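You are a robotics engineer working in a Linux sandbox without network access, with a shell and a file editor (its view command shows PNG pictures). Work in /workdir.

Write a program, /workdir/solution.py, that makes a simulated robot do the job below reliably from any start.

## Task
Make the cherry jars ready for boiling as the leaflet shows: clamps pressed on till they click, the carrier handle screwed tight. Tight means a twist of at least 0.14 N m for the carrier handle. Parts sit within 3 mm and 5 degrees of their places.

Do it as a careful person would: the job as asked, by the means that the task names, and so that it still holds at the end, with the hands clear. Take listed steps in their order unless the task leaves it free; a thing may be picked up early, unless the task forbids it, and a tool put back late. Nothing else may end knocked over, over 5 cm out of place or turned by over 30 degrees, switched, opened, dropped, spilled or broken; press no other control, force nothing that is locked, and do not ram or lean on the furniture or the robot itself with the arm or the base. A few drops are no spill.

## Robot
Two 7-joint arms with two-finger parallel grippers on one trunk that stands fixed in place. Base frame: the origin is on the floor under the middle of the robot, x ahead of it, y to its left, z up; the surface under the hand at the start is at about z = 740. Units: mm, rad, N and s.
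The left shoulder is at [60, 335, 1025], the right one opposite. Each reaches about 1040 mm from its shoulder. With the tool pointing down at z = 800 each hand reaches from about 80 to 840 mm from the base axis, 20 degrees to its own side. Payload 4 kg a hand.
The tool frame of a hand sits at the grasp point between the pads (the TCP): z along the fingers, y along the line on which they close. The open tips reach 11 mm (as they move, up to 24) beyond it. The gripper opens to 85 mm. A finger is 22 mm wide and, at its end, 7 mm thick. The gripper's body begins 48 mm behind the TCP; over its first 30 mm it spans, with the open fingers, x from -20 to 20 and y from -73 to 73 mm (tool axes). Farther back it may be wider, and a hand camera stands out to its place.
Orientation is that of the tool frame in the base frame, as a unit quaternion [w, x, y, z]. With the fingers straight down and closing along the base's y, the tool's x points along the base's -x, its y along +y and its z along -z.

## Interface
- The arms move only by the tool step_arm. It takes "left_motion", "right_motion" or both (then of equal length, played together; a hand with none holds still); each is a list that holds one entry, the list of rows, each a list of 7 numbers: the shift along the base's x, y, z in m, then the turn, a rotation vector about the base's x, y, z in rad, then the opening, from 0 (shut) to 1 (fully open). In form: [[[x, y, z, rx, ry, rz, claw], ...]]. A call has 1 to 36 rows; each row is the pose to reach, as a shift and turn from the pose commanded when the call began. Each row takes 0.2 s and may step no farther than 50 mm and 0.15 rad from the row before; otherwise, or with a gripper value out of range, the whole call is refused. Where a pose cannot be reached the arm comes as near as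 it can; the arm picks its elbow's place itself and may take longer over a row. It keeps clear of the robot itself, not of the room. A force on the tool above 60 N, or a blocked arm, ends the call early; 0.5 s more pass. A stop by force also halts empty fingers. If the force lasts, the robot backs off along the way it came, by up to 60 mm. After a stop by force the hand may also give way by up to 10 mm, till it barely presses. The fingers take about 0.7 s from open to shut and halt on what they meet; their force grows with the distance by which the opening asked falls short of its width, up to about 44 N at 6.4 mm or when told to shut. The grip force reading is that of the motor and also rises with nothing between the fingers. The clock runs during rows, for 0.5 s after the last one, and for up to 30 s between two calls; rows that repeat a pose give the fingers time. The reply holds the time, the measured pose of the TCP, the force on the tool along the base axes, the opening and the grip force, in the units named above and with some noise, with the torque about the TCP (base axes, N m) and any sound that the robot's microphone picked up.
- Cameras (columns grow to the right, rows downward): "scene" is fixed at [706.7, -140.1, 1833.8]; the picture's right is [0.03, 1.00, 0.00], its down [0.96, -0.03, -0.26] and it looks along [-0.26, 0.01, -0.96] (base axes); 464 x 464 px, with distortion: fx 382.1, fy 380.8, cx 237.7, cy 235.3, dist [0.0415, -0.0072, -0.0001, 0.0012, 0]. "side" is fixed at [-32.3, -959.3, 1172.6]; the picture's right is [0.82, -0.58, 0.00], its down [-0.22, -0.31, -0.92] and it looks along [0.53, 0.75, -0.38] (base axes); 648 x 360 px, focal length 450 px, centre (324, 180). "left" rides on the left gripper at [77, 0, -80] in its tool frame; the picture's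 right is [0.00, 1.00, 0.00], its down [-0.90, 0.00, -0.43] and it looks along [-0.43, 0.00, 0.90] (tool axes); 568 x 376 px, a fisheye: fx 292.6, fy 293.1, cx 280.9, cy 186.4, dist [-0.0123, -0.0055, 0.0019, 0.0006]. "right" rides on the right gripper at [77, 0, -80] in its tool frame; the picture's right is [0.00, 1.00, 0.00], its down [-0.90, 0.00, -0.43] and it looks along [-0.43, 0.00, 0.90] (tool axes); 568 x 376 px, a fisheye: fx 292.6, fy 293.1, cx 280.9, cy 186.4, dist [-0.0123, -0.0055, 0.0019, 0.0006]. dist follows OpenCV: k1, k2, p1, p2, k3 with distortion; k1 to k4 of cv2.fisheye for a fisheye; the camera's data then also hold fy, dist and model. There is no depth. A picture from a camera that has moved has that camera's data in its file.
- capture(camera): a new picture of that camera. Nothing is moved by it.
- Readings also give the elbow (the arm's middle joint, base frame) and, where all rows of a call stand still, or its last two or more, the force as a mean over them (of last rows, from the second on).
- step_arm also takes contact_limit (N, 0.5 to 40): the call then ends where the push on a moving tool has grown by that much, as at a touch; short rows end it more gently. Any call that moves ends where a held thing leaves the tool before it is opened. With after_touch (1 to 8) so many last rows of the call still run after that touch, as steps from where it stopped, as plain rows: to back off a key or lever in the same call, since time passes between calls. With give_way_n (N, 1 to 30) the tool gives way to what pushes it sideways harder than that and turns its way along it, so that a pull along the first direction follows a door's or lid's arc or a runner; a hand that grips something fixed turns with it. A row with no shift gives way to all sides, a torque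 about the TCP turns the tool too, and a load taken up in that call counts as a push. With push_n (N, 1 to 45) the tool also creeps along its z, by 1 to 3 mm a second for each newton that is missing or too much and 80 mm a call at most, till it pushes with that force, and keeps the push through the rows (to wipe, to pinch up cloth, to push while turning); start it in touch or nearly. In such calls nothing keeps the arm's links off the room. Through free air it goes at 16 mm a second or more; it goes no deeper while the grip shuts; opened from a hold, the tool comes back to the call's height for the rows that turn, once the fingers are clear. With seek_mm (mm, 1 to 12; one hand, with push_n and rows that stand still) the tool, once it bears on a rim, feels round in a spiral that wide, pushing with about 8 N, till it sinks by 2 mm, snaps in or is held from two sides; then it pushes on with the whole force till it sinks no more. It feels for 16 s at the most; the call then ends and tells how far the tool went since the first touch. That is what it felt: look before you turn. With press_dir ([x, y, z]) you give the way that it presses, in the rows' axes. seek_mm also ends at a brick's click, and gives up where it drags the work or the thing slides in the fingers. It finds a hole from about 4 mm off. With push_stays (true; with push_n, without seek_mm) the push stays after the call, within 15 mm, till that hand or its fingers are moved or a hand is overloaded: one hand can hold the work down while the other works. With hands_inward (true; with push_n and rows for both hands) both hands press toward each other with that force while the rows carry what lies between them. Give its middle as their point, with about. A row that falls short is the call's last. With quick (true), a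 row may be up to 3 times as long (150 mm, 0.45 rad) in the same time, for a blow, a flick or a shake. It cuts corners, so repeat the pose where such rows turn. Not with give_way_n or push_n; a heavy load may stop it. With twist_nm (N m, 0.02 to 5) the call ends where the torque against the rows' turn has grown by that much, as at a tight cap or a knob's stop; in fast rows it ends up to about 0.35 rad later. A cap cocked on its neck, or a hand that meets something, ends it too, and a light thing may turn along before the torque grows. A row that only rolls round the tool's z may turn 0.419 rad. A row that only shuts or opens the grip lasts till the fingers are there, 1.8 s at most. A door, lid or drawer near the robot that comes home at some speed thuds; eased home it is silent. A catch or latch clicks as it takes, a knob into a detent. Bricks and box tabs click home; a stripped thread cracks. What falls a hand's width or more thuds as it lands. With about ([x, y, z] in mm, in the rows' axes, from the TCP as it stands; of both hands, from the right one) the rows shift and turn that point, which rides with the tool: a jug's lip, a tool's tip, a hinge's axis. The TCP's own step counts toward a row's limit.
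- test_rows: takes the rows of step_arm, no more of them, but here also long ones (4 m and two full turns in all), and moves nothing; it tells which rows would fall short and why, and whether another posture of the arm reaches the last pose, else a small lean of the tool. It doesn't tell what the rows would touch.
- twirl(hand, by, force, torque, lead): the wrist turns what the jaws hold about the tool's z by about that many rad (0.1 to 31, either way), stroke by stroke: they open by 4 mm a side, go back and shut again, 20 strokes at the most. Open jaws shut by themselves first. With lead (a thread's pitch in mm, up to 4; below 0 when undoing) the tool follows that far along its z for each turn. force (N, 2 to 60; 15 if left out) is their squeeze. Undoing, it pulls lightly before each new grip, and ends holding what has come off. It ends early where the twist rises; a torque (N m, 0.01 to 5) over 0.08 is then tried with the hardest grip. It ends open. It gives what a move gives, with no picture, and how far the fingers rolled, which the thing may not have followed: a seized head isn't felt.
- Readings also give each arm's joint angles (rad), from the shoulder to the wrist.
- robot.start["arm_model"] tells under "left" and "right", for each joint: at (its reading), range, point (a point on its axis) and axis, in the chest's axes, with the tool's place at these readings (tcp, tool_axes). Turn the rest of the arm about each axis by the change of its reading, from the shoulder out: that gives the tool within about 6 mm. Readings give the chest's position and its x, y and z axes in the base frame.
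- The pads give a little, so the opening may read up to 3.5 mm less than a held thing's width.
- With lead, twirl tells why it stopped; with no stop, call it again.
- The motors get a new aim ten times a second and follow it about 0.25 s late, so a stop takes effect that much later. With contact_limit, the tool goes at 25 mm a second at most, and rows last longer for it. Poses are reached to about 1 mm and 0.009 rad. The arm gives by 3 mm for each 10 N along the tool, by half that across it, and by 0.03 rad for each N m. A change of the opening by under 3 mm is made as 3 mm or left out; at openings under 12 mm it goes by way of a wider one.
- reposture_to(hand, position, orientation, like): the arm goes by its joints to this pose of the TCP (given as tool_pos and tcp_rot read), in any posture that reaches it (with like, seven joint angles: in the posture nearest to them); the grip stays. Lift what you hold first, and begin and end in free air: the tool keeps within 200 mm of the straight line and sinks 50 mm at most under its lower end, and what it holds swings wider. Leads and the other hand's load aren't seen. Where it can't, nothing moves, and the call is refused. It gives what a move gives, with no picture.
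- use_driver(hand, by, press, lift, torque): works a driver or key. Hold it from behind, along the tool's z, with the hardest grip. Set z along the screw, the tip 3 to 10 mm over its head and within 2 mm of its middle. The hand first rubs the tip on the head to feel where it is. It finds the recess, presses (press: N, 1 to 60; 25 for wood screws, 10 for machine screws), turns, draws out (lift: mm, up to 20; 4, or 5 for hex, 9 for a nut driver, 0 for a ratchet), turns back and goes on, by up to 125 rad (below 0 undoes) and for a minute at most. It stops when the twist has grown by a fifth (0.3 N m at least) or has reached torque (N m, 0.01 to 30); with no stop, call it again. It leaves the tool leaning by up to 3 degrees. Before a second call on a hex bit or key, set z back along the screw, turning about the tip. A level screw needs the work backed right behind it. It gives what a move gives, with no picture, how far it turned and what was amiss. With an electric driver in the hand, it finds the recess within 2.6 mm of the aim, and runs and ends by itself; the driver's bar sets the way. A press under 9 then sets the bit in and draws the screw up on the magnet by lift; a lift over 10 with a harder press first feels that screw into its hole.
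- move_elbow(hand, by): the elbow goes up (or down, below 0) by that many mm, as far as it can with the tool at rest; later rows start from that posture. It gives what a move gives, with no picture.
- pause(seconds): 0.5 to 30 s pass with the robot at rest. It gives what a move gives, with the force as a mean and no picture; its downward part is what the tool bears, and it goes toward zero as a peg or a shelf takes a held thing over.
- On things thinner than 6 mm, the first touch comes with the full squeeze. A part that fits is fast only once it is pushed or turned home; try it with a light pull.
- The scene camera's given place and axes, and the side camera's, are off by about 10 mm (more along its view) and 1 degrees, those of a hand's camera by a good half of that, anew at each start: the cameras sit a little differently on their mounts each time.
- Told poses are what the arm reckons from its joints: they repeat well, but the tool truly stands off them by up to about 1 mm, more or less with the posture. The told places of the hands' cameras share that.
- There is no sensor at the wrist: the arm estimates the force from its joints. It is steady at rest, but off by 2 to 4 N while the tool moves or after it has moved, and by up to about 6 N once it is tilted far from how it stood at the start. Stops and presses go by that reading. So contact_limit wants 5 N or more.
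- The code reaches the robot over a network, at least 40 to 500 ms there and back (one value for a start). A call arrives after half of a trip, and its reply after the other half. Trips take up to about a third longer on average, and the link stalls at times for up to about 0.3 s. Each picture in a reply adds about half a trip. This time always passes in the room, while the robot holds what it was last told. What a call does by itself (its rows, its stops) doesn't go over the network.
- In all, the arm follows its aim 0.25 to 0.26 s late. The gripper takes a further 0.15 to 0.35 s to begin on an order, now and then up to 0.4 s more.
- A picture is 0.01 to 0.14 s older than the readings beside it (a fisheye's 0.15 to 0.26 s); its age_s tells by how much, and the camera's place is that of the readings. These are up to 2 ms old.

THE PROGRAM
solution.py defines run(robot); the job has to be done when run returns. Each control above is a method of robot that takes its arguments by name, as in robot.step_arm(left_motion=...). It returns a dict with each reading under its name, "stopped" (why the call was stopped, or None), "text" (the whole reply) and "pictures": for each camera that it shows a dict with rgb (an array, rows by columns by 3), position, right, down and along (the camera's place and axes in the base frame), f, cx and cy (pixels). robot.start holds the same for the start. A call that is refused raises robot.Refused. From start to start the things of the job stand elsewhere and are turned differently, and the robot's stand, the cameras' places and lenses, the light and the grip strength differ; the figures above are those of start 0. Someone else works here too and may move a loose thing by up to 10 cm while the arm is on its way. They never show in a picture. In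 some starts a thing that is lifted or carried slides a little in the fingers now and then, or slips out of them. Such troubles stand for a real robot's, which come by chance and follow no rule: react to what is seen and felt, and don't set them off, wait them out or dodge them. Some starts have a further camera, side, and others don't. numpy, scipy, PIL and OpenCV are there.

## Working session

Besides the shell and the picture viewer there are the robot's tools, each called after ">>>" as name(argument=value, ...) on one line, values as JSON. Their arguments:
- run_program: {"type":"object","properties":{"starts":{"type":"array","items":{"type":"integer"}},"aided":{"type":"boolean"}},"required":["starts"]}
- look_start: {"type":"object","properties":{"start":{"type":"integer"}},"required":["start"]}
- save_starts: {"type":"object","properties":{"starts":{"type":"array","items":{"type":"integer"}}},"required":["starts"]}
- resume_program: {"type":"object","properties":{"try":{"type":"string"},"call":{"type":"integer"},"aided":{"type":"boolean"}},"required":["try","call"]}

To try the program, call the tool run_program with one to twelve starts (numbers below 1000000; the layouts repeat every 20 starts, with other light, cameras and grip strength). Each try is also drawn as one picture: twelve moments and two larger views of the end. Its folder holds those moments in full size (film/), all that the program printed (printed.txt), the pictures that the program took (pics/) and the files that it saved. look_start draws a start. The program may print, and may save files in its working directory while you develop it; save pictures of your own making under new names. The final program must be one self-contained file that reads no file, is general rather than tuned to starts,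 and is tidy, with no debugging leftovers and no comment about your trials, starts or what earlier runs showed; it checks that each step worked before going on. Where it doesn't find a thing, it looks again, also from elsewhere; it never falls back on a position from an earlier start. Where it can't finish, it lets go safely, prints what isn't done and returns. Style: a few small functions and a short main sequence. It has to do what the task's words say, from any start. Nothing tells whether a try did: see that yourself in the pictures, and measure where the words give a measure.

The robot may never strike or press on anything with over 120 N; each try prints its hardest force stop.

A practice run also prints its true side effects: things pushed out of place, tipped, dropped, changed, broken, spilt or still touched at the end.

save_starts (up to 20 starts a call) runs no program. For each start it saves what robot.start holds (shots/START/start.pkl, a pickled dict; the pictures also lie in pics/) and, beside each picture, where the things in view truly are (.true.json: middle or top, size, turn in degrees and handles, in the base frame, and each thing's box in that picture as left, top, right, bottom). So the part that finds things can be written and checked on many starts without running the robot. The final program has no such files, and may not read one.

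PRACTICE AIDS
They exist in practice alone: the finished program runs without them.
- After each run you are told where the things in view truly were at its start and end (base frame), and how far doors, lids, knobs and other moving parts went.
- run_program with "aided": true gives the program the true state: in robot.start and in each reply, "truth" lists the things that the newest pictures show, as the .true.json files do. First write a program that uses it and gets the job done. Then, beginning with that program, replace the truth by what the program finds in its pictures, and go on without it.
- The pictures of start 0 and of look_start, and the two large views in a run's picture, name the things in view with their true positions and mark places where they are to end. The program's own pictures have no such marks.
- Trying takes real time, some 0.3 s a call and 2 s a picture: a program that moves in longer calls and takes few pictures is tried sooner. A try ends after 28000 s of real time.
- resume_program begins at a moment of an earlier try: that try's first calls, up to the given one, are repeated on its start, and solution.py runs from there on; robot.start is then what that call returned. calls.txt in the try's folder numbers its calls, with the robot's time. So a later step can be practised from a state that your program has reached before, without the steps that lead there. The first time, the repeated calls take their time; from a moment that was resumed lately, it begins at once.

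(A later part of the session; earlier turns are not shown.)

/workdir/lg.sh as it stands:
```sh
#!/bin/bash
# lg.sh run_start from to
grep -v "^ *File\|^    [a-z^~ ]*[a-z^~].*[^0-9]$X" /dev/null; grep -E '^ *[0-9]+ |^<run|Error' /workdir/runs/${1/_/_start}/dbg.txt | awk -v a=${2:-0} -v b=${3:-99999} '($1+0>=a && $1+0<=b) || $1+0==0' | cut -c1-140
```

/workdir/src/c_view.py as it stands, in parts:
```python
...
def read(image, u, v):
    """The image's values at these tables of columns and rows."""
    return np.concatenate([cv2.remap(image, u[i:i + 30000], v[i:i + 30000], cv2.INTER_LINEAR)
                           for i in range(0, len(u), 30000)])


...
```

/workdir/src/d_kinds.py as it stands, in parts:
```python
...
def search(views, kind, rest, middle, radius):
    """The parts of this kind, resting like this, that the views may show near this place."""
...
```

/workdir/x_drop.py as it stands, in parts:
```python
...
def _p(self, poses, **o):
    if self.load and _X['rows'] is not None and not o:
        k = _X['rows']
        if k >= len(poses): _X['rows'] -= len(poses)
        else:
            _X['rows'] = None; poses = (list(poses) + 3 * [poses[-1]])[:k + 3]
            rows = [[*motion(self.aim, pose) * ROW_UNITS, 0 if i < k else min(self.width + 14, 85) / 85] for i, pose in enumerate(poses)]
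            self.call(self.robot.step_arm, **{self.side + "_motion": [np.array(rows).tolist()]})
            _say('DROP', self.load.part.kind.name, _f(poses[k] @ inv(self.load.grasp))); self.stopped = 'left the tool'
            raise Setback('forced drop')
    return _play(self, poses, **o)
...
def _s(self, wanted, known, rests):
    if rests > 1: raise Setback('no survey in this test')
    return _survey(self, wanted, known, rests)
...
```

>>> run_program(starts=[1,3,5,9,11,12,13,16])

```text
start 1: the program ran to its end; ended at 1453 s after 813 calls; force stops 0; side effects: none; picture: runs/020_start1/film.png
truly, at the start (base frame, mm): jar carrier middle [468.0, -177.0, 754.0], turned 80.0 degrees; cherry jar middle [574.0, 240.0, 781.0], turned 124.0 degrees; rubber ring middle [340.0, -405.0, 763.0], turned -99.0 degrees; glass lid middle [408.0, 65.0, 745.0], turned -76.0 degrees; cherry jar middle [387.0, 203.0, 781.0], turned 89.0 degrees; rubber ring middle [327.0, -494.0, 763.0], turned -99.0 degrees; glass lid middle [500.0, 76.0, 745.0], turned 159.0 degrees; cherry jar middle [598.0, 45.0, 781.0], turned -71.0 degrees; rubber ring middle [313.0, -583.0, 763.0], turned -99.0 degrees; glass lid middle [474.0, 207.0, 745.0], turned -22.0 degrees; thermometer middle [589.0, -424.0, 798.0], turned -118.0 degrees; spring clamp middle [269.0, -20.0, 747.0], turned 16.0 degrees; spring clamp middle [333.0, 327.0, 747.0], turned -127.0 degrees; spring clamp middle [258.0, 232.0, 747.0], turned -119.0 degrees; carrier handle middle [503.0, -593.0, 753.0], turned 71.0 degrees; leaflet middle [788.0, 136.0, 873.0], turned -100.0 degrees
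truly, at the end (base frame, mm): jar carrier middle [421.0, -109.0, 754.0], turned 73.0 degrees; cherry jar middle [360.0, -91.0, 791.0], turned 26.0 degrees; rubber ring middle [437.0, -177.0, 827.0], turned 14.0 degrees; glass lid middle [436.0, -172.0, 834.0], turned 144.0 degrees; cherry jar middle [469.0, -65.0, 791.0], turned 153.0 degrees; rubber ring middle [468.0, -60.0, 827.0], turned 14.0 degrees; glass lid middle [469.0, -64.0, 834.0], turned -97.0 degrees; cherry jar middle [437.0, -172.0, 791.0], turned -125.0 degrees; rubber ring middle [358.0, -86.0, 827.0], turned -166.0 degrees; glass lid middle [360.0, -90.0, 834.0], turned -9.0 degrees; thermometer middle [589.0, -424.0, 798.0], turned -118.0 degrees; spring clamp middle [437.0, -172.0, 835.0], turned -167.0 degrees; spring clamp middle [360.0, -91.0, 835.0], turned -167.0 degrees; spring clamp middle [469.0, -65.0, 835.0], turned -167.0 degrees; carrier handle middle [504.0, -596.0, 753.0], turned 64.0 degrees; ring board middle [332.0, -495.0, 751.0], turned -99.0 degrees
gave up handle
The jars are ready for boiling.

start 3: the program ran to its end; ended at 828 s after 581 calls; force stops 0; side effects: none; picture: runs/020_start3/film.png
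truly, at the start (base frame, mm): jar carrier middle [500.0, -285.0, 754.0], turned 86.0 degrees; cherry jar middle [576.0, -86.0, 781.0], turned 102.0 degrees; rubber ring middle [383.0, -488.0, 763.0], turned -94.0 degrees; glass lid middle [271.0, -45.0, 745.0], turned -30.0 degrees; cherry jar middle [500.0, 27.0, 781.0], turned 105.0 degrees; rubber ring middle [377.0, -578.0, 763.0], turned -94.0 degrees; glass lid middle [447.0, -93.0, 745.0], turned -122.0 degrees; cherry jar middle [525.0, 153.0, 781.0], turned 174.0 degrees; rubber ring middle [372.0, -668.0, 763.0], turned -94.0 degrees; glass lid middle [344.0, 162.0, 745.0], turned 1.0 degrees; thermometer middle [528.0, -600.0, 798.0], turned -71.0 degrees; spring clamp middle [281.0, -304.0, 747.0], turned 172.0 degrees; spring clamp middle [387.0, 55.0, 747.0], turned -47.0 degrees; spring clamp middle [340.0, -135.0, 747.0], turned -176.0 degrees; carrier handle middle [598.0, -435.0, 754.0], turned -118.0 degrees; holder block middle [515.0, -562.0, 757.0], turned -71.0 degrees
truly, at the end (base frame, mm): jar carrier middle [500.0, -285.0, 754.0], turned 86.0 degrees; cherry jar middle [625.0, -73.0, 768.0], turned 127.0 degrees; rubber ring middle [532.0, -228.0, 827.0], turned -153.0 degrees; glass lid middle [437.0, -281.0, 834.0], turned -121.0 degrees; cherry jar middle [535.0, -233.0, 791.0], turned -177.0 degrees; rubber ring middle [434.0, -275.0, 827.0], turned -153.0 degrees; glass lid middle [535.0, -234.0, 834.0], turned 57.0 degrees; cherry jar middle [436.0, -281.0, 791.0], turned 66.0 degrees; rubber ring middle [372.0, -668.0, 763.0], turned -94.0 degrees; glass lid middle [344.0, 162.0, 745.0], turned 1.0 degrees; thermometer middle [528.0, -600.0, 798.0], turned -71.0 degrees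; spring clamp middle [281.0, -306.0, 747.0], turned 172.0 degrees; spring clamp middle [387.0, 55.0, 747.0], turned -47.0 degrees; spring clamp middle [378.0, -156.0, 758.0], turned -102.0 degrees; carrier handle middle [304.0, -83.0, 753.0], turned -38.0 degrees; leaflet middle [798.0, 20.0, 873.0], turned -90.0 degrees
gave up jar
gave up clamp
gave up clamp
gave up handle
The jars are ready for boiling.

start 5: the program ran to its end; ended at 1196 s after 646 calls; force stops 0; side effects: none; picture: runs/020_start5/film.png
truly, at the start (base frame, mm): jar carrier middle [490.0, -220.0, 754.0], turned -90.0 degrees; cherry jar middle [504.0, -40.0, 781.0], turned 117.0 degrees; rubber ring middle [402.0, -437.0, 763.0], turned -109.0 degrees; glass lid middle [324.0, -288.0, 745.0], turned 179.0 degrees; cherry jar middle [608.0, 256.0, 781.0], turned -83.0 degrees; rubber ring middle [373.0, -522.0, 763.0], turned -109.0 degrees; glass lid middle [319.0, -118.0, 745.0], turned 10.0 degrees; cherry jar middle [635.0, -27.0, 781.0], turned -103.0 degrees; rubber ring middle [344.0, -607.0, 763.0], turned -109.0 degrees; glass lid middle [352.0, 31.0, 745.0], turned -151.0 degrees; thermometer middle [570.0, -490.0, 798.0], turned -116.0 degrees; spring clamp middle [354.0, 130.0, 747.0], turned 108.0 degrees; spring clamp middle [563.0, 137.0, 747.0], turned 111.0 degrees; spring clamp middle [464.0, 242.0, 747.0], turned 152.0 degrees; carrier handle middle [652.0, -172.0, 754.0], turned -131.0 degrees; holder block middle [588.0, -454.0, 757.0], turned -116.0 degrees
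truly, at the end (base frame, mm): jar carrier middle [490.0, -220.0, 754.0], turned -90.0 degrees; cherry jar middle [347.0, -34.0, 768.0], turned 38.0 degrees; rubber ring middle [461.0, -279.0, 827.0], turned 30.0 degrees; glass lid middle [458.0, -275.0, 834.0], turned 63.0 degrees; cherry jar middle [630.0, -292.0, 768.0], turned 159.0 degrees; rubber ring middle [638.0, -256.0, 765.0], turned 164.0 degrees; glass lid middle [644.0, -251.0, 769.0], turned 157.0 degrees; cherry jar middle [458.0, -275.0, 791.0], turned -118.0 degrees; rubber ring middle [344.0, -607.0, 763.0], turned -109.0 degrees; glass lid middle [356.0, 37.0, 745.0], turned -148.0 degrees; thermometer middle [524.0, -399.0, 749.0], turned -154.0 degrees; spring clamp middle [644.0, -250.0, 770.0], turned 163.0 degrees; spring clamp middle [458.0, -275.0, 835.0], turned 30.0 degrees; spring clamp middle [464.0, 242.0, 747.0], turned 152.0 degrees; carrier handle middle [490.0, -220.0, 818.0], turned 64.0 degrees; holder block middle [588.0, -454.0, 757.0], turned -116.0 degrees
gave up jar
gave up thermometer
The jars are ready for boiling.

start 9: the program ran to its end; ended at 890 s after 599 calls; force stops 0; side effects: none; picture: runs/020_start9/film.png
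truly, at the start (base frame, mm): jar carrier middle [564.0, -189.0, 754.0], turned 2.0 degrees; cherry jar middle [713.0, -12.0, 781.0], turned 51.0 degrees; rubber ring middle [497.0, -390.0, 763.0], turned -95.0 degrees; glass lid middle [753.0, 134.0, 745.0], turned 145.0 degrees; cherry jar middle [436.0, 285.0, 781.0], turned -52.0 degrees; rubber ring middle [490.0, -480.0, 763.0], turned -95.0 degrees; glass lid middle [563.0, 17.0, 745.0], turned 100.0 degrees; cherry jar middle [622.0, 228.0, 781.0], turned -98.0 degrees; rubber ring middle [482.0, -570.0, 763.0], turned -95.0 degrees; glass lid middle [624.0, 145.0, 745.0], turned -85.0 degrees; thermometer middle [656.0, -482.0, 798.0], turned -79.0 degrees; spring clamp middle [409.0, 124.0, 747.0], turned -126.0 degrees; spring clamp middle [388.0, -156.0, 747.0], turned -122.0 degrees; spring clamp middle [711.0, 326.0, 747.0], turned 147.0 degrees; carrier handle middle [859.0, -285.0, 753.0], turned 8.0 degrees; ring board middle [495.0, -481.0, 751.0], turned -95.0 degrees
truly, at the end (base frame, mm): jar carrier middle [564.0, -189.0, 754.0], turned 2.0 degrees; cherry jar middle [563.0, -124.0, 791.0], turned 130.0 degrees; rubber ring middle [563.0, -119.0, 827.0], turned -178.0 degrees; glass lid middle [753.0, 134.0, 745.0], turned 145.0 degrees; cherry jar middle [619.0, -218.0, 791.0], turned 18.0 degrees; rubber ring middle [487.0, -340.0, 750.0], turned -44.0 degrees; glass lid middle [563.0, -124.0, 834.0], turned 78.0 degrees; cherry jar middle [510.0, -222.0, 791.0], turned -172.0 degrees; rubber ring middle [619.0, -223.0, 827.0], turned 2.0 degrees; glass lid middle [618.0, -218.0, 834.0], turned -128.0 degrees; thermometer middle [656.0, -482.0, 798.0], turned -79.0 degrees; spring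 clamp middle [619.0, -218.0, 835.0], turned 2.0 degrees; spring clamp middle [563.0, -124.0, 835.0], turned 2.0 degrees; spring clamp middle [711.0, 326.0, 747.0], turned 147.0 degrees; carrier handle middle [858.0, -285.0, 753.0], turned 10.0 degrees; preserving jar middle [1010.0, -415.0, 796.0], turned -80.0 degrees
gave up ring
gave up handle
The jars are ready for boiling.

start 11: the program ran to its end; ended at 828 s after 485 calls; force stops 0; side effects: none; picture: runs/020_start11/film.png
truly, at the start (base frame, mm): jar carrier middle [414.0, -240.0, 754.0], turned 179.0 degrees; cherry jar middle [668.0, -65.0, 781.0], turned 79.0 degrees; rubber ring middle [386.0, -492.0, 763.0], turned -67.0 degrees; glass lid middle [418.0, -53.0, 745.0], turned -6.0 degrees; cherry jar middle [528.0, -12.0, 781.0], turned -92.0 degrees; rubber ring middle [421.0, -575.0, 763.0], turned -67.0 degrees; glass lid middle [426.0, 78.0, 745.0], turned 53.0 degrees; cherry jar middle [580.0, 122.0, 781.0], turned 14.0 degrees; rubber ring middle [457.0, -657.0, 763.0], turned -67.0 degrees; glass lid middle [314.0, 258.0, 745.0], turned 119.0 degrees; thermometer middle [646.0, -512.0, 798.0], turned -76.0 degrees; spring clamp middle [300.0, -64.0, 747.0], turned -153.0 degrees; spring clamp middle [325.0, 123.0, 747.0], turned -63.0 degrees; spring clamp middle [561.0, 211.0, 747.0], turned 97.0 degrees; carrier handle middle [651.0, -261.0, 754.0], turned 134.0 degrees; holder block middle [636.0, -474.0, 757.0], turned -76.0 degrees
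truly, at the end (base frame, mm): jar carrier middle [413.0, -239.0, 754.0], turned 179.0 degrees; cherry jar middle [471.0, -209.0, 791.0], turned -141.0 degrees; rubber ring middle [412.0, -307.0, 827.0], turned -1.0 degrees; glass lid middle [412.0, -301.0, 834.0], turned 69.0 degrees; cherry jar middle [412.0, -302.0, 791.0], turned -15.0 degrees; rubber ring middle [470.0, -204.0, 827.0], turned 179.0 degrees; glass lid middle [471.0, -209.0, 834.0], turned -94.0 degrees; cherry jar middle [641.0, 150.0, 768.0], turned -55.0 degrees; rubber ring middle [457.0, -657.0, 763.0], turned -67.0 degrees; glass lid middle [314.0, 258.0, 745.0], turned 119.0 degrees; thermometer middle [646.0, -512.0, 798.0], turned -76.0 degrees; spring clamp middle [412.0, -302.0, 835.0], turned 179.0 degrees; spring clamp middle [471.0, -209.0, 835.0], turned -1.0 degrees; spring clamp middle [561.0, 211.0, 747.0], turned 97.0 degrees; carrier handle middle [375.0, -252.0, 766.0], turned 82.0 degrees; preserving jar middle [910.0, -390.0, 796.0], turned -83.0 degrees
gave up jar
gave up handle
The jars are ready for boiling.

start 12: the program ran to its end; ended at 990 s after 624 calls; force stops 0; side effects: none; picture: runs/020_start12/film.png
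truly, at the start (base frame, mm): jar carrier middle [678.0, -347.0, 754.0], turned 92.0 degrees; cherry jar middle [601.0, -177.0, 781.0], turned -127.0 degrees; rubber ring middle [398.0, -492.0, 763.0], turned -93.0 degrees; glass lid middle [349.0, -86.0, 745.0], turned 54.0 degrees; cherry jar middle [387.0, 134.0, 781.0], turned -155.0 degrees; rubber ring middle [394.0, -582.0, 763.0], turned -93.0 degrees; glass lid middle [333.0, 13.0, 745.0], turned -74.0 degrees; cherry jar middle [386.0, 248.0, 781.0], turned -165.0 degrees; rubber ring middle [389.0, -671.0, 763.0], turned -93.0 degrees; glass lid middle [485.0, 179.0, 745.0], turned 150.0 degrees; thermometer middle [601.0, -618.0, 798.0], turned -98.0 degrees; spring clamp middle [337.0, -200.0, 747.0], turned 53.0 degrees; spring clamp middle [548.0, -64.0, 747.0], turned -74.0 degrees; spring clamp middle [505.0, 98.0, 747.0], turned -173.0 degrees; carrier handle middle [473.0, -198.0, 753.0], turned 72.0 degrees; holder block middle [606.0, -578.0, 757.0], turned -98.0 degrees
truly, at the end (base frame, mm): jar carrier middle [677.0, -350.0, 754.0], turned 92.0 degrees; cherry jar middle [707.0, -294.0, 791.0], turned -122.0 degrees; rubber ring middle [711.0, -289.0, 827.0], turned -28.0 degrees; glass lid middle [708.0, -294.0, 834.0], turned -136.0 degrees; cherry jar middle [602.0, -222.0, 768.0], turned -128.0 degrees; rubber ring middle [709.0, -409.0, 827.0], turned -28.0 degrees; glass lid middle [711.0, -403.0, 834.0], turned 70.0 degrees; cherry jar middle [711.0, -404.0, 791.0], turned -27.0 degrees; rubber ring middle [389.0, -671.0, 763.0], turned -93.0 degrees; glass lid middle [485.0, 179.0, 745.0], turned 150.0 degrees; thermometer middle [601.0, -618.0, 798.0], turned -98.0 degrees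; spring clamp middle [711.0, -404.0, 835.0], turned -28.0 degrees; spring clamp middle [632.0, -164.0, 758.0], turned -62.0 degrees; spring clamp middle [505.0, 98.0, 747.0], turned -173.0 degrees; carrier handle middle [442.0, -174.0, 753.0], turned -15.0 degrees; leaflet middle [860.0, 11.0, 873.0], turned -87.0 degrees
gave up jar
gave up clamp
gave up handle
The jars are ready for boiling.

start 13: the program ran to its end; ended at 718 s after 472 calls; force stops 0; side effects: none; picture: runs/020_start13/film.png
truly, at the start (base frame, mm): jar carrier middle [482.0, -248.0, 754.0], turned 92.0 degrees; cherry jar middle [460.0, 238.0, 781.0], turned -121.0 degrees; rubber ring middle [302.0, -331.0, 763.0], turned -97.0 degrees; glass lid middle [353.0, -39.0, 745.0], turned 146.0 degrees; cherry jar middle [582.0, 92.0, 781.0], turned -45.0 degrees; rubber ring middle [290.0, -420.0, 763.0], turned -97.0 degrees; glass lid middle [296.0, 134.0, 745.0], turned -123.0 degrees; cherry jar middle [580.0, -25.0, 781.0], turned 101.0 degrees; rubber ring middle [278.0, -509.0, 763.0], turned -97.0 degrees; glass lid middle [477.0, 32.0, 745.0], turned 31.0 degrees; thermometer middle [490.0, -534.0, 798.0], turned -91.0 degrees; spring clamp middle [225.0, -74.0, 747.0], turned -126.0 degrees; spring clamp middle [369.0, 281.0, 747.0], turned 98.0 degrees; spring clamp middle [386.0, 113.0, 747.0], turned -114.0 degrees; carrier handle middle [683.0, -360.0, 754.0], turned 178.0 degrees; leaflet middle [782.0, -6.0, 873.0], turned -91.0 degrees
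truly, at the end (base frame, mm): jar carrier middle [482.0, -248.0, 754.0], turned 92.0 degrees; cherry jar middle [347.0, -125.0, 768.0], turned 85.0 degrees; rubber ring middle [519.0, -306.0, 827.0], turned 31.0 degrees; glass lid middle [515.0, -301.0, 834.0], turned 148.0 degrees; cherry jar middle [513.0, -192.0, 791.0], turned 62.0 degrees; rubber ring middle [510.0, -188.0, 827.0], turned -149.0 degrees; glass lid middle [296.0, 134.0, 745.0], turned -123.0 degrees; cherry jar middle [516.0, -302.0, 791.0], turned -137.0 degrees; rubber ring middle [278.0, -512.0, 763.0], turned -97.0 degrees; glass lid middle [513.0, -193.0, 834.0], turned 153.0 degrees; thermometer middle [490.0, -534.0, 798.0], turned -91.0 degrees; spring clamp middle [516.0, -302.0, 835.0], turned -148.0 degrees; spring clamp middle [369.0, 281.0, 747.0], turned 98.0 degrees; spring clamp middle [513.0, -192.0, 835.0], turned -148.0 degrees; carrier handle middle [689.0, -358.0, 753.0], turned 33.0 degrees; preserving jar middle [860.0, -465.0, 796.0], turned -80.0 degrees
gave up jar
gave up handle
The jars are ready for boiling.

start 16: the program ran to its end; ended at 903 s after 437 calls; force stops 0; side effects: none; picture: runs/020_start16/film.png
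truly, at the start (base frame, mm): jar carrier middle [565.0, -214.0, 754.0], turned -83.0 degrees; cherry jar middle [377.0, -131.0, 781.0], turned 156.0 degrees; rubber ring middle [517.0, -418.0, 763.0], turned -81.0 degrees; glass lid middle [469.0, -18.0, 745.0], turned -8.0 degrees; cherry jar middle [618.0, 64.0, 781.0], turned -165.0 degrees; rubber ring middle [531.0, -507.0, 763.0], turned -81.0 degrees; glass lid middle [504.0, 98.0, 745.0], turned -78.0 degrees; cherry jar middle [659.0, 232.0, 781.0], turned -94.0 degrees; rubber ring middle [545.0, -595.0, 763.0], turned -81.0 degrees; glass lid middle [421.0, 323.0, 745.0], turned -60.0 degrees; thermometer middle [726.0, -474.0, 798.0], turned -90.0 degrees; spring clamp middle [348.0, 22.0, 747.0], turned -92.0 degrees; spring clamp middle [529.0, 200.0, 747.0], turned -31.0 degrees; spring clamp middle [418.0, 204.0, 747.0], turned 45.0 degrees; carrier handle middle [388.0, -385.0, 753.0], turned -73.0 degrees; ring board middle [537.0, -506.0, 751.0], turned -81.0 degrees
truly, at the end (base frame, mm): jar carrier middle [565.0, -214.0, 754.0], turned -83.0 degrees; cherry jar middle [526.0, -163.0, 791.0], turned 145.0 degrees; rubber ring middle [494.0, -211.0, 760.0], turned -178.0 degrees; glass lid middle [627.0, -206.0, 834.0], turned -49.0 degrees; cherry jar middle [541.0, -273.0, 791.0], turned 160.0 degrees; rubber ring middle [576.0, -431.0, 753.0], turned -179.0 degrees; glass lid middle [504.0, 98.0, 745.0], turned -78.0 degrees; cherry jar middle [628.0, -206.0, 791.0], turned -44.0 degrees; rubber ring middle [631.0, -210.0, 827.0], turned 36.0 degrees; glass lid middle [421.0, 323.0, 745.0], turned -60.0 degrees; thermometer middle [580.0, -204.0, 759.0], turned 169.0 degrees;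 spring clamp middle [628.0, -206.0, 835.0], turned 36.0 degrees; spring clamp middle [529.0, 200.0, 747.0], turned -31.0 degrees; spring clamp middle [418.0, 204.0, 747.0], turned 45.0 degrees; carrier handle middle [565.0, -214.0, 818.0], turned -125.0 degrees; holder block middle [726.0, -434.0, 757.0], turned -90.0 degrees
gave up ring
gave up ring
gave up thermometer
The jars are ready for boiling.
```

```bash
cd /workdir; cat > dr.py <<'E'
import sys,re,glob
# dr.py run kind : compact story after each drop
run,kind=sys.argv[1:3]
for d in sorted(glob.glob(f'/workdir/runs/{run}_start*'),key=lambda s:int(s.split('start')[1])):
    L=open(d+'/dbg.txt').read().split('\n'); on=False
    for l in L:
        if ('DROP '+kind) in l: on=True; print('==',d.split('start')[1],l.strip()); continue
        if not on: continue
        if ' install ' in l and kind not in l or 'GAVE UP' in l or (' check '+kind) in l:
            print('  ',l.strip()[:80])
            if 'check' not in l or 'SETBACK' not in L[L.index(l)+1]: on=False
            continue
        if re.search(r' tri |SETBACK|set_down|DROP| carry ',l) and 'forced drop' not in l and 'no survey' not in l: print('  ',re.sub(r' +',' ',l.strip().replace('SETBACK','S:'))[:int(sys.argv[3]) if len(sys.argv)>3 else 95])
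E
python dr.py 020 jar
```

```text
== 1 99 DROP jar (577.6 -6.5 815.0 y120 t0)
   121 S: the jar is not near where it was
   145 v19,20 tri jar (506.5 -81.4 784.1 y-54 t67) m0.28
   145 S: there is no way to take the jar to its place
   165 v21,22 tri jar (590.1 9.5 767.0 y64 t88) m0.43
   198 set_down left seat(571.1 -30.0 740.0 y60 t0)
   214 v25 carry jar (571.9 -29.2 815.3 y60 t1) m0.15 d [-1. 0.3 -0.8] [0.1 0.3 0.2]
   249 set_down right seat(490.7 -236.0 750.0 y-145 t0)
   256 v29 carry jar (491.1 -235.3 815.3 y-145 t0) m0.33 d [-0.1 0.2 -0.6] [0. 0. 0.3]
   267   v31 check jar (436.2 -170.2 750.0 y-167 t0) m0.43 d [-0.3  0.3  0. ] [0. 0
== 3 83 DROP jar (571.9 -107.7 858.0 y97 t0)
   91 v17,18 tri jar (588.6 -298.8 767.0 y-145 t88) m0.24
   100 S: the jar is not where it was
   113 v20,21 tri jar (583.6 -310.1 767.3 y-148 t84) m0.27
   113 S: there is no way to take the jar to its place
   127 v22,23 tri jar (570.0 -309.7 767.0 y-145 t88) m0.26
   139 S: the jar is not where it was
   139 GAVE UP jar
== 5 95 DROP jar (458.1 -165.0 858.0 y90 t0)
   106 v17,18 tri jar (485.8 -147.1 777.0 y-138 t88) m0.23
   126 S: the jar is not where it was
   148 v20,21 tri jar (421.2 -230.9 767.0 y-46 t88) m0.23
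   161 S: the jar is not where it was
   174 v23,24 tri jar (405.5 -234.2 767.0 y-38 t88) m0.24
   184 S: the jar is not where it was
   184 GAVE UP jar
== 9 149 DROP jar (496.9 144.9 815.0 y36 t0)
   163 v27,28 tri jar (521.4 143.9 767.0 y-30 t88) m0.58
   188 set_down right seat(619.6 -219.1 750.0 y-88 t0)
   195 v31 carry jar (619.3 -215.0 868.0 y-88 t0) m0.34 d [2.2 0.1 3.1] [ 0.2 0.1 -0.3]
   226   v33 check jar (619.8 -218.0 750.0 y2 t0) m0.53 d [-0.1  1.   0. ] [ 0.  0.
== 11 163 DROP jar (580.3 123.0 868.0 y87 t0)
   184 v27,28 tri jar (602.0 134.4 767.0 y22 t88) m0.48
   184 S: there is no way to take the jar to its place
   199 v29,30 tri jar (602.0 135.1 767.0 y23 t88) m0.53
   199 S: there is no way to take the jar to its place
   218 v31,32 tri jar (599.1 132.0 767.0 y24 t88) m0.47
   218 S: there is no way to take the jar to its place
   218 GAVE UP jar
== 12 120 DROP jar (526.8 -163.0 868.0 y75 t0)
   132 v22,23 tri jar (567.6 -204.4 767.0 y-26 t88) m0.58
   132 S: there is no way to take the jar to its place
   146 v24,25 tri jar (568.0 -204.7 767.0 y-26 t88) m0.55
   146 S: there is no way to take the jar to its place
   163 v26,27 tri jar (567.3 -203.9 767.0 y-27 t88) m0.48
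   163 S: there is no way to take the jar to its place
   163 GAVE UP jar
== 13 144 DROP jar (435.3 -46.4 868.0 y103 t0)
   153 v27,28 tri jar (388.4 -138.4 770.6 y162 t88) m0.42
   153 S: there is no way to take the jar to its place
   169 v29,30 tri jar (388.3 -138.3 767.0 y162 t88) m0.59
   169 S: there is no way to take the jar to its place
   184 v31,32 tri jar (386.6 -137.6 767.0 y163 t88) m0.48
   184 S: there is no way to take the jar to its place
   184 GAVE UP jar
== 16 107 DROP jar (398.3 -135.7 815.0 y169 t0)
   116 v17,18 tri jar (403.3 -114.0 767.0 y98 t88) m0.50
   143 set_down left seat(413.7 -135.0 740.0 y30 t0)
   160 v21 carry jar (414.6 -135.1 813.9 y30 t1) m0.36 d [ 1.1 0.6 -0.2] [ 0.2 -0. -0.2]
   193 set_down right seat(526.3 -163.2 750.0 y82 t0)
   198 v24 carry jar (526.2 -163.4 814.5 y82 t0) m0.34 d [ 0.3 -0.5 0.2] [-0.4 0. 0. ]
   208   v26 check jar (526.6 -162.8 750.0 y37 t0) m0.58 d [0.5 0.1 0. ] [0. 0. 0.]
```

```bash
cd /workdir && python dr.py 020 ring 80; python dr.py 020 lid 80
```

```text
== 1 466 DROP ring (421.5 -210.6 868.0 y126 t0)
   478 v59,60 tri ring (360.2 -192.4 750.7 y62 t18) m0.56
   478 S: there is no way to take the ring to its place
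   508 v61,62 tri ring (360.4 -195.1 748.8 y68 t16) m0.65
   508 S: there is no way to take the ring to its place
   538 v63,64 tri ring (359.9 -192.0 749.1 y68 t16) m0.69
   568 set_down left seat(571.1 -30.0 740.0 y90 t0)
   574 v67 carry ring (570.5 -29.8 875.6 y90 t1) m0.62 d [-0.3 0. 3.1] [-0.1 0.9 -0
   609 set_down right seat(467.0 -63.6 826.0 y103 t0)
   614 v70 carry ring (467.9 -64.6 868.4 y103 t0) m0.66 d [ 0.7 -0.3 -1.8] [ 0.2 0.
   624   v72 check ring (466.2 -63.8 827.2 y104 t2) m0.82 d [-0.1 -0.2  1.2] [-1.6 
== 9 286 DROP ring (508.2 -310.4 868.0 y-125 t0)
   296 v43,44 tri ring (490.5 -336.6 748.9 y-136 t16) m0.80
   296 S: there is no way to take the ring to its place
   310 v45,46 tri ring (490.2 -336.5 749.3 y-136 t15) m0.79
   310 S: there is no way to take the ring to its place
   322 v47,48 tri ring (490.1 -336.8 748.9 y-136 t14) m0.80
   322 S: there is no way to take the ring to its place
   322 GAVE UP ring
== 12 266 DROP ring (578.0 -394.5 868.0 y113 t0)
   276 v39,40 tri ring (532.8 -376.5 740.0 y-60 t0) m0.83
   291 set_down right seat(709.1 -290.8 826.0 y62 t0)
   300 v43 carry ring (708.8 -291.7 867.3 y62 t1) m0.68 d [ 0.7 -0.2 -0.4] [ 0.1 -0
   308   v45 check ring (709.7 -290.5 825.6 y62 t1) m0.85 d [ 0.4 -0.4 -0.4] [ 0.3 
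== 13 214 DROP ring (323.6 -320.9 868.0 y-173 t0)
   223 v36,37 tri ring (323.2 -320.3 759.0 y-171 t19) m0.71
   235 set_down right seat(515.7 -302.3 826.0 y-58 t0)
   241 v40 carry ring (515.6 -301.8 877.7 y-59 t1) m0.61 d [ 0.2 0.3 -0.1] [0.3 0.3
   249   v42 check ring (516.4 -302.2 827.0 y-58 t2) m0.82 d [0.1 0.4 1. ] [ 0.9 -1
== 16 300 DROP ring (525.1 -250.4 868.0 y148 t0)
   311 v40,41 tri ring (493.6 -205.9 760.0 y-84 t22) m0.70
   311 S: there is no way to take the ring to its place
   326 v42,43 tri ring (493.4 -206.1 759.4 y-84 t22) m0.72
   326 S: there is no way to take the ring to its place
   342 v44,45 tri ring (493.5 -205.8 760.4 y-84 t22) m0.79
   342 S: there is no way to take the ring to its place
   342 GAVE UP ring
== 1 680 DROP lid (417.4 -21.3 868.0 y-178 t0)
   690 v81,82 tri lid (499.2 73.7 747.8 y12 t11) m0.72
   703 S: the fingers did not close on the lid
   717 v85,86 tri lid (417.5 -19.3 750.0 y8 t0) m0.59
   730 set_down right seat(435.8 -170.3 828.0 y103 t0)
   741 v89 carry lid (435.9 -170.9 868.5 y103 t0) m0.62 d [ 0.3 0.2 -0.5] [0. 0.5 0
   750   v91 check lid (435.5 -168.3 828.0 y-167 t0) m0.69 d [ 0.1 -2.3  0. ] [ 0. 
== 5 351 DROP lid (346.0 -286.0 868.0 y-152 t0)
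   362 v50,51 tri lid (355.6 -299.0 740.0 y8 t0) m0.70
   375 set_down right seat(458.2 -276.8 828.0 y135 t0)
   381 v54 carry lid (458.3 -275.9 868.7 y136 t1) m0.62 d [-0.4 -0.1 -0.5] [-0. -1.
   389   v56 check lid (458.5 -277.3 828.0 y30 t0) m0.65 d [ 0.  -0.7  0. ] [0. 0. 
== 9 377 DROP lid (562.3 17.2 868.0 y102 t0)
   386 v57,58 tri lid (603.7 18.5 740.0 y12 t0) m0.77
   397 set_down right seat(562.1 -124.4 828.0 y92 t0)
   401 v61 carry lid (562.7 -124.2 868.2 y92 t1) m0.64 d [0.2 0.2 0.4] [-0. -0.7 0.
   408   v63 check lid (563.1 -122.8 828.0 y2 t0) m0.73 d [0.4 1.4 0. ] [ 0.  0. -0
== 11 364 DROP lid (444.1 -36.1 874.0 y164 t0)
   373 v52,53 tri lid (449.9 -58.9 740.0 y12 t0) m0.80
   387 set_down right seat(471.0 -209.2 828.0 y-106 t0)
   394 v56 carry lid (470.9 -208.4 873.2 y-107 t1) m0.65 d [1.4 0. 0.4] [ 0.2 -0.5 
   403   v58 check lid (471.3 -209.8 828.0 y179 t0) m0.66 d [-0.5  0.5  0. ] [0. 0.
== 12 390 DROP lid (459.4 -125.0 874.0 y163 t0)
   398 v59,60 tri lid (465.1 -132.8 740.0 y0 t0) m0.78
   410 set_down right seat(712.4 -400.6 828.0 y62 t0)
   417 v63 carry lid (711.7 -401.8 874.9 y62 t0) m0.63 d [ 1.1 0.1 -0.8] [-0.1 -0.3
   425   v65 check lid (713.0 -399.5 828.0 y-28 t0) m0.75 d [0.3 1.1 0. ] [ 0.  0. 
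== 13 297 DROP lid (495.7 -269.6 868.0 y174 t0)
   305 v51,52 tri lid (510.7 -290.7 830.6 y9 t15) m0.49
   317 set_down right seat(516.0 -302.3 828.0 y167 t0)
   320 v55 carry lid (515.5 -302.5 867.3 y166 t0) m0.59 d [-0.4 0.2 0.7] [-0.2 0.6 
   327   v57 check lid (515.3 -302.5 828.0 y-148 t0) m0.46 d [1. 0. 0.] [ 0.  0. -0
```

```bash
cd /workdir && python dr.py 020 clamp 80 | grep -v " carry "; python dr.py 020 handle 80 | grep -v " carry "; python dr.py 020 thermo 80; grep -c "left the tool" runs/020*/dbg.txt
```

```text
== 1 945 DROP clamp (530.7 -99.8 874.0 y-58 t0)
   956 v110,111 tri clamp (546.7 -51.5 747.0 y11 t90) m0.44
   972 set_down right seat(570.2 -50.8 747.0 y60 t90)
   1006 set_down left seat(582.2 -65.0 740.0 y0 t0)
   1058 set_down right seat(436.3 -170.5 818.0 y-167 t0)
   1081   v122 check clamp (437.0 -171.4 818.0 y-167 t0) m0.50 d [-0.4  0.9  0. ] [
== 3 339 DROP clamp (350.7 -155.8 874.0 y60 t90)
   356 v61,62 tri clamp (177.8 -41.1 736.2 y97 t42) m0.44
   407 S: the fingers did not close on the clamp
   425 v81,82 tri clamp (45.1 -333.3 790.0 y53 t0) m0.64
   425 S: there is no way to take the clamp to its place
   449 v83,84 tri clamp (77.9 -377.5 762.0 y60 t0) m0.58
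   459 S: the right hand was stopped in row 7 (right hand): the arm was blocked (ar
   459 GAVE UP clamp
== 5 500 DROP clamp (565.1 57.7 822.8 y-128 t61)
   522 v71,72 tri clamp (478.5 -13.2 747.0 y-176 t90) m0.42
   544 set_down left seat(548.4 -65.0 740.0 y-30 t0)
   581 set_down right seat(458.5 -276.4 818.0 y30 t0)
   599   v80 check clamp (457.0 -275.4 818.0 y30 t0) m0.44 d [-0.3  1.6  0. ] [0.  
== 9 528 DROP clamp (552.5 -85.9 874.0 y-11 t0)
   538 v77,78 tri clamp (649.9 37.5 747.0 y160 t90) m0.46
   559 set_down left seat(638.1 16.0 747.0 y90 t90)
   588 set_down left seat(605.1 -30.0 740.0 y0 t0)
   630 set_down right seat(561.7 -124.3 818.0 y2 t0)
   647   v89 check clamp (562.9 -123.7 818.0 y2 t0) m0.63 d [0.7 0.6 0. ] [0. 0. 0.
== 11 598 DROP clamp (421.7 -82.8 895.5 y69 t81)
   624 v75,76 tri clamp (450.8 33.0 747.0 y-174 t90) m0.43
   643 set_down right seat(514.4 -120.8 747.0 y60 t90)
   684 set_down left seat(526.4 -100.0 740.0 y-30 t0)
   728 set_down right seat(470.9 -208.6 818.0 y179 t0)
   749   v87 check clamp (471.4 -208.9 818.0 y179 t0) m0.57 d [-0.5  0.  -0. ] [0. 
== 12 490 DROP clamp (628.3 -148.0 874.0 y-52 t0)
   499 v71,72 tri clamp (585.6 -311.2 741.8 y66 t16) m0.32
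   507 S: the clamp is not where it was
   518 v75,76 tri clamp (422.1 -449.6 778.2 y-75 t58) m0.43
   529 S: the clamp is not where it was
   545 v78,79 tri clamp (587.6 -324.0 739.1 y61 t24) m0.37
   557 S: the clamp is not where it was
   557 GAVE UP clamp
== 13 448 DROP clamp (552.2 -120.5 874.0 y-15 t0)
   459 v71,72 tri clamp (617.6 -129.5 740.0 y-2 t0) m0.52
   476 set_down right seat(515.5 -302.3 818.0 y-148 t0)
   495   v77 check clamp (516.0 -302.5 818.0 y-149 t0) m0.54 d [-0.   0.1  0. ] [ 0
== 3 706 DROP handle (381.0 -179.1 874.0 y47 t86)
   716 v115,116 tri handle (260.4 -129.7 748.8 y51 t86) m0.46
   736 S: the fingers met something on their way to the handle
   758 v119,120 tri handle (172.2 -144.7 737.9 y88 t87) m0.42
   778 S: the fingers met something on their way to the handle
   794 v123,124 tri handle (263.8 -132.9 748.8 y53 t86) m0.53
   826 S: the fingers met something on their way to the handle
   826 GAVE UP handle
== 5 823 DROP handle (648.2 -217.7 890.0 y85 t86)
   835 v97,98 tri handle (647.5 -279.5 748.8 y87 t86) m0.51
   853 set_down right seat(490.1 -220.3 759.0 y-90 t0)
   912 S: the handle does not go into its place
   912 set_down right seat(648.9 -277.7 748.8 y88 t86)
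   933 v104,105 tri handle (630.7 -263.7 817.1 y78 t60) m0.63
   948 set_down right seat(687.4 -190.3 752.7 y120 t86)
   975 set_down right seat(489.5 -220.2 759.0 y75 t0)
   1137   v114 check handle (490.6 -219.9 754.0 y30 t0) m0.65 d [0.2 0.2 0. ] [0. 0
== 11 773 DROP handle (666.1 -275.7 948.3 y-171 t62)
   784 S: the handle is not near where it was
   801 S: the handle is not near where it was
   816 v94,95 tri handle (810.2 -150.4 820.8 y-98 t81) m0.28
   824 S: the handle is not where it was
   824 GAVE UP handle
== 12 638 DROP handle (412.5 -196.7 815.0 y25 t86)
   648 v91,92 tri handle (398.4 -207.6 748.8 y25 t86) m0.54
   674 set_down left seat(439.4 -233.8 752.7 y90 t86)
   706 set_down right seat(678.4 -347.4 759.0 y92 t0)
   766 S: the handle does not go into its place
   766 set_down right seat(439.3 -229.8 752.7 y90 t86)
   794 v101,102 tri handle (440.3 -234.5 748.8 y90 t86) m0.44
   812 set_down right seat(678.4 -347.4 759.0 y92 t0)
   870 S: the handle does not go into its place
   870 set_down right seat(440.6 -234.7 748.8 y90 t86)
   896 v108,109 tri handle (442.3 -236.7 748.8 y90 t86) m0.42
   911 set_down right seat(678.4 -347.4 759.0 y92 t0)
   970 S: the handle does not go into its place
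   970 GAVE UP handle
== 16 646 DROP handle (464.3 -311.2 890.4 y174 t86)
   657 v81,82 tri handle (518.1 -321.2 748.8 y156 t86) m0.47
   682 set_down right seat(564.7 -214.0 759.0 y-98 t0)
   839   v88 check handle (564.8 -214.3 754.0 y37 t0) m0.53 d [0.1 0.1 0. ] [0. 0. 
== 5 1156 DROP thermometer (558.6 -451.9 917.0 y93 t0)
   1166 v117,118 tri thermometer (545.9 -447.4 749.0 y115 t90) m0.63
   1166 S: there is no way to take the thermometer to its place
   1180 v119,120 tri thermometer (545.3 -447.1 749.0 y115 t90) m0.61
   1180 S: there is no way to take the thermometer to its place
   1192 v121,122 tri thermometer (547.7 -446.5 749.0 y117 t90) m0.61
   1192 S: there is no way to take the thermometer to its place
   1192 GAVE UP thermometer
== 16 855 DROP thermometer (584.8 -246.9 917.0 y109 t0)
   866 v91,92 tri thermometer (570.5 -256.3 759.0 y79 t90) m0.44
   866 S: there is no way to take the thermometer to its place
   881 v93,94 tri thermometer (522.8 -233.7 785.0 y46 t90) m0.23
   881 S: there is no way to take the thermometer to its place
   896 v95,96 tri thermometer (558.7 -247.8 749.0 y152 t90) m0.27
   896 S: there is no way to take the thermometer to its place
   896 GAVE UP thermometer
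runs/020_start1/dbg.txt:0
runs/020_start11/dbg.txt:0
runs/020_start12/dbg.txt:0
runs/020_start13/dbg.txt:0
runs/020_start16/dbg.txt:2
runs/020_start3/dbg.txt:0
runs/020_start5/dbg.txt:0
runs/020_start9/dbg.txt:0
```

```bash
cd /workdir && for s in 1 9 13; do grep -A200 "install handle" runs/020_start$s/dbg.txt | grep -v "  v.* look handle" | head -26 | cut -c1-125; echo; done; ./lg.sh 020_12 700 725; grep -h "carry handle" runs/020*/dbg.txt | cut -c1-120
```

```text
1342 install handle(572.4 -597.7 748.8 y176 t86) seat(421.0 -108.1 759.0 y-167 t0)
1342 take right handle(572.4 -597.7 748.8 y176 t86)  
1356    ! right (436.4 -598.3 774.0 y24 t49) w50.4 [-1.  3.  1.] row 10 (right hand): touch
1356 SETBACK the fingers met something on their way to the handle
1356 let_go
1359 find_again handle(567.4 -597.2 748.8 y176 t86) 
1373   v147,148 tri handle (568.0 -598.1 748.8 y175 t86) m0.56
1373 install handle(568.0 -598.1 748.8 y175 t86) seat(421.0 -108.1 759.0 y-167 t0)
1373 take right handle(568.0 -598.1 748.8 y175 t86)  
1386    ! right (435.2 -596.8 774.9 y23 t48) w50.4 [1. 2. 2.] row 8 (right hand): touch
1386 SETBACK the fingers met something on their way to the handle
1386 let_go
1389 find_again handle(567.6 -599.1 748.8 y175 t86) 
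1399   v151,152 tri handle (568.2 -599.5 748.8 y174 t86) m0.50
1399 install handle(568.2 -599.5 748.8 y174 t86) seat(421.0 -108.1 759.0 y-167 t0)
1399 take right handle(568.2 -599.5 748.8 y174 t86)  
1413    ! right (435.8 -595.2 775.4 y22 t48) w50.4 [1. 3. 2.] row 8 (right hand): touch
1413 SETBACK the fingers met something on their way to the handle
1413 let_go
1416 find_again handle(567.7 -600.2 748.8 y174 t86) 
1430   v155,156 tri handle (567.1 -603.6 748.8 y171 t86) m0.46
1430 install handle(567.1 -603.6 748.8 y171 t86) seat(421.0 -108.1 759.0 y-167 t0)
1430 take right handle(567.1 -603.6 748.8 y171 t86)  
1450    ! right (434.9 -593.7 774.9 y19 t48) w49.9 [1. 3. 1.] row 8 (right hand): touch
1450 SETBACK the fingers met something on their way to the handle
1450 GAVE UP handle

 758 install handle(865.8 -215.7 748.8 y-97 t86) seat(562.9 -189.2 759.0 y2 t0)
 758 take right handle(865.8 -215.7 748.8 y-97 t86)  
 772    ! right (842.8 -353.4 775.3 y54 t49) w49.6 [-0.  0.  1.] row 8 (right hand): touch
 772 SETBACK the fingers met something on their way to the handle
 772 let_go
 774 find_again handle(867.1 -224.0 748.8 y-97 t86) 
 782   v103,104 tri handle (865.7 -221.5 748.8 y-96 t86) m0.57
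 782 install handle(865.7 -221.5 748.8 y-96 t86) seat(562.9 -189.2 759.0 y2 t0)
 782 take right handle(865.7 -221.5 748.8 y-96 t86)  
 799    ! right (846.2 -352.5 775.1 y55 t48) w49.6 [-0.  0.  0.] row 9 (right hand): touch
 799 SETBACK the fingers met something on their way to the handle
 799 let_go
 801 find_again handle(864.7 -223.2 748.8 y-96 t86) 
 811   v107,108 tri handle (864.7 -221.8 748.8 y-96 t86) m0.50
 811 install handle(864.7 -221.8 748.8 y-96 t86) seat(562.9 -189.2 759.0 y2 t0)
 811 take right handle(864.7 -221.8 748.8 y-96 t86)  
 828   -> False (845.2 -341.1 798.0 y54 t48) w50.4
 828 take right handle(861.8 -223.5 748.8 y-95 t86)  
 836    ! right (845.5 -354.4 775.2 y55 t48) w50.4 [-2. -0.  1.] row 10 (right hand): touch
 836 SETBACK the fingers met something on their way to the handle
 836 let_go
 839 find_again handle(865.2 -226.0 748.8 y-96 t86) 
 854   v113,114 tri handle (866.9 -222.0 748.8 y-97 t86) m0.56
 854 install handle(866.9 -222.0 748.8 y-97 t86) seat(562.9 -189.2 759.0 y2 t0)
 854 take right handle(866.9 -222.0 748.8 y-97 t86)  
 874   -> False (847.9 -345.0 797.1 y55 t48) w50.4

 610 install handle(666.0 -296.5 748.8 y-78 t86) seat(481.4 -248.2 759.0 y-148 t0)
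 610 take right handle(666.0 -296.5 748.8 y-78 t86)  
 621    ! right (691.8 -428.5 775.4 y75 t48) w50.0 [ 0.  0. -1.] row 8 (right hand): touch
 621 SETBACK the fingers met something on their way to the handle
 621 let_go
 624 find_again handle(671.6 -296.2 748.8 y-77 t86) 
 631   v91,92 tri handle (674.7 -295.9 748.8 y-75 t86) m0.58
 631 install handle(674.7 -295.9 748.8 y-75 t86) seat(481.4 -248.2 759.0 y-148 t0)
 631 take right handle(674.7 -295.9 748.8 y-75 t86)  
 646    ! right (698.6 -427.3 775.6 y77 t49) w50.0 [ 0. -1. -0.] row 9 (right hand): touch
 646 SETBACK the fingers met something on their way to the handle
 646 let_go
 649 find_again handle(673.5 -296.3 748.8 y-75 t86) 
 660   v95,96 tri handle (672.6 -296.2 748.8 y-74 t86) m0.51
 660 install handle(672.6 -296.2 748.8 y-74 t86) seat(481.4 -248.2 759.0 y-148 t0)
 660 take right handle(672.6 -296.2 748.8 y-74 t86)  
 675   -> False (702.3 -416.6 797.1 y78 t49) w50.0
 675 take right handle(669.1 -298.5 748.8 y-72 t86)  
 682    ! right (701.0 -428.4 775.7 y79 t48) w50.0 [ 1.  1. -0.] row 8 (right hand): touch
 682 SETBACK the fingers met something on their way to the handle
 682 let_go
 685 find_again handle(670.2 -298.7 748.8 y-73 t86) 
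 696   v101,102 tri handle (670.8 -297.0 748.8 y-73 t86) m0.60
 696 install handle(670.8 -297.0 748.8 y-73 t86) seat(481.4 -248.2 759.0 y-148 t0)
 696 take right handle(670.8 -297.0 748.8 y-73 t86)  
 715    ! right (700.2 -427.7 775.5 y79 t49) w50.0 [ 0.  1. -0.] row 9 (right hand): touch

   0 survey   
 701   v97 look handle (439.3 -229.8 752.7 y90 t86) m0.36 d [-0.1  0.3 -0. ] [ 0.   0.  -0.2]
 706   -> True (440.8 -106.3 769.9 y90 t41) w32.8
 706 set_down right seat(678.4 -347.4 759.0 y92 t0)
 716   v98 carry handle (678.5 -350.6 888.3 y92 t0) m0.54 d [0.8 0.1 3.4] [0.1 0.1 0.2]
 717   v99 look carrier (678.1 -347.6 740.0 y-28 t0) m0.23 d [-0.2 -0.2  0. ] [ 0.   0.  -0.1]
 721    ! right (677.9 -335.5 889.2 y-87 t45) w32.8 [1. 1. 0.] row 6 (right hand): touch
 724    ! right (677.9 -335.6 889.5 y-88 t45) w32.8 [1. 0. 1.] row 5 (right hand): touch
 679   v95 carry handle (439.2 -233.2 814.0 y90 t85) m0.41 d [-0.3 -0.3  0.3] [-0.  -0.5  0. ]
 716   v98 carry handle (678.5 -350.6 888.3 y92 t0) m0.54 d [0.8 0.1 3.4] [0.1 0.1 0.2]
 778   v100 carry handle (438.7 -231.5 889.4 y89 t86) m0.52 d [ 0.8 -0.1  2.9] [ 0.2 -0.8  0.4]
 821   v105 carry handle (677.8 -348.9 891.5 y92 t1) m0.48 d [ 1.2  0.3 -1.2] [-0.   0.8  0. ]
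 878   v107 carry handle (440.2 -233.6 893.6 y90 t87) m0.47 d [ 1.3  0.  -1.7] [ 0.2 -1.6  0.3]
 920   v112 carry handle (679.0 -350.2 890.3 y92 t1) m0.51 d [ 0.3 -0.   0.2] [-0.   1.   0.1]
 982   v114 carry handle (442.4 -233.6 891.0 y90 t86) m0.47 d [ 1.  -0.2 -0.8] [-0.2 -0.7  0.1]
 690   v85 carry handle (565.8 -211.5 891.6 y-98 t0) m0.43 d [3.1 0.2 0.8] [-0.1  0.2 -0.2]
 858   v101 carry handle (491.2 -213.7 888.2 y-90 t2) m0.44 d [0.7 0.1 3.6] [-0.2  1.6 -0.1]
 916   v103 carry handle (651.7 -278.7 884.2 y89 t85) m0.39 d [1.9 0.2 3.2] [-0.1  1.1 -0.2]
 952   v108 carry handle (687.6 -190.8 888.3 y120 t86) m0.44 d [-0.4 -0.   2.2] [ 0.1 -0.6 -0.2]
 987   v111 carry handle (488.9 -223.2 887.6 y75 t0) m0.59 d [0.3 0.  3.2] [ 0.  -0.6 -0. ]
```

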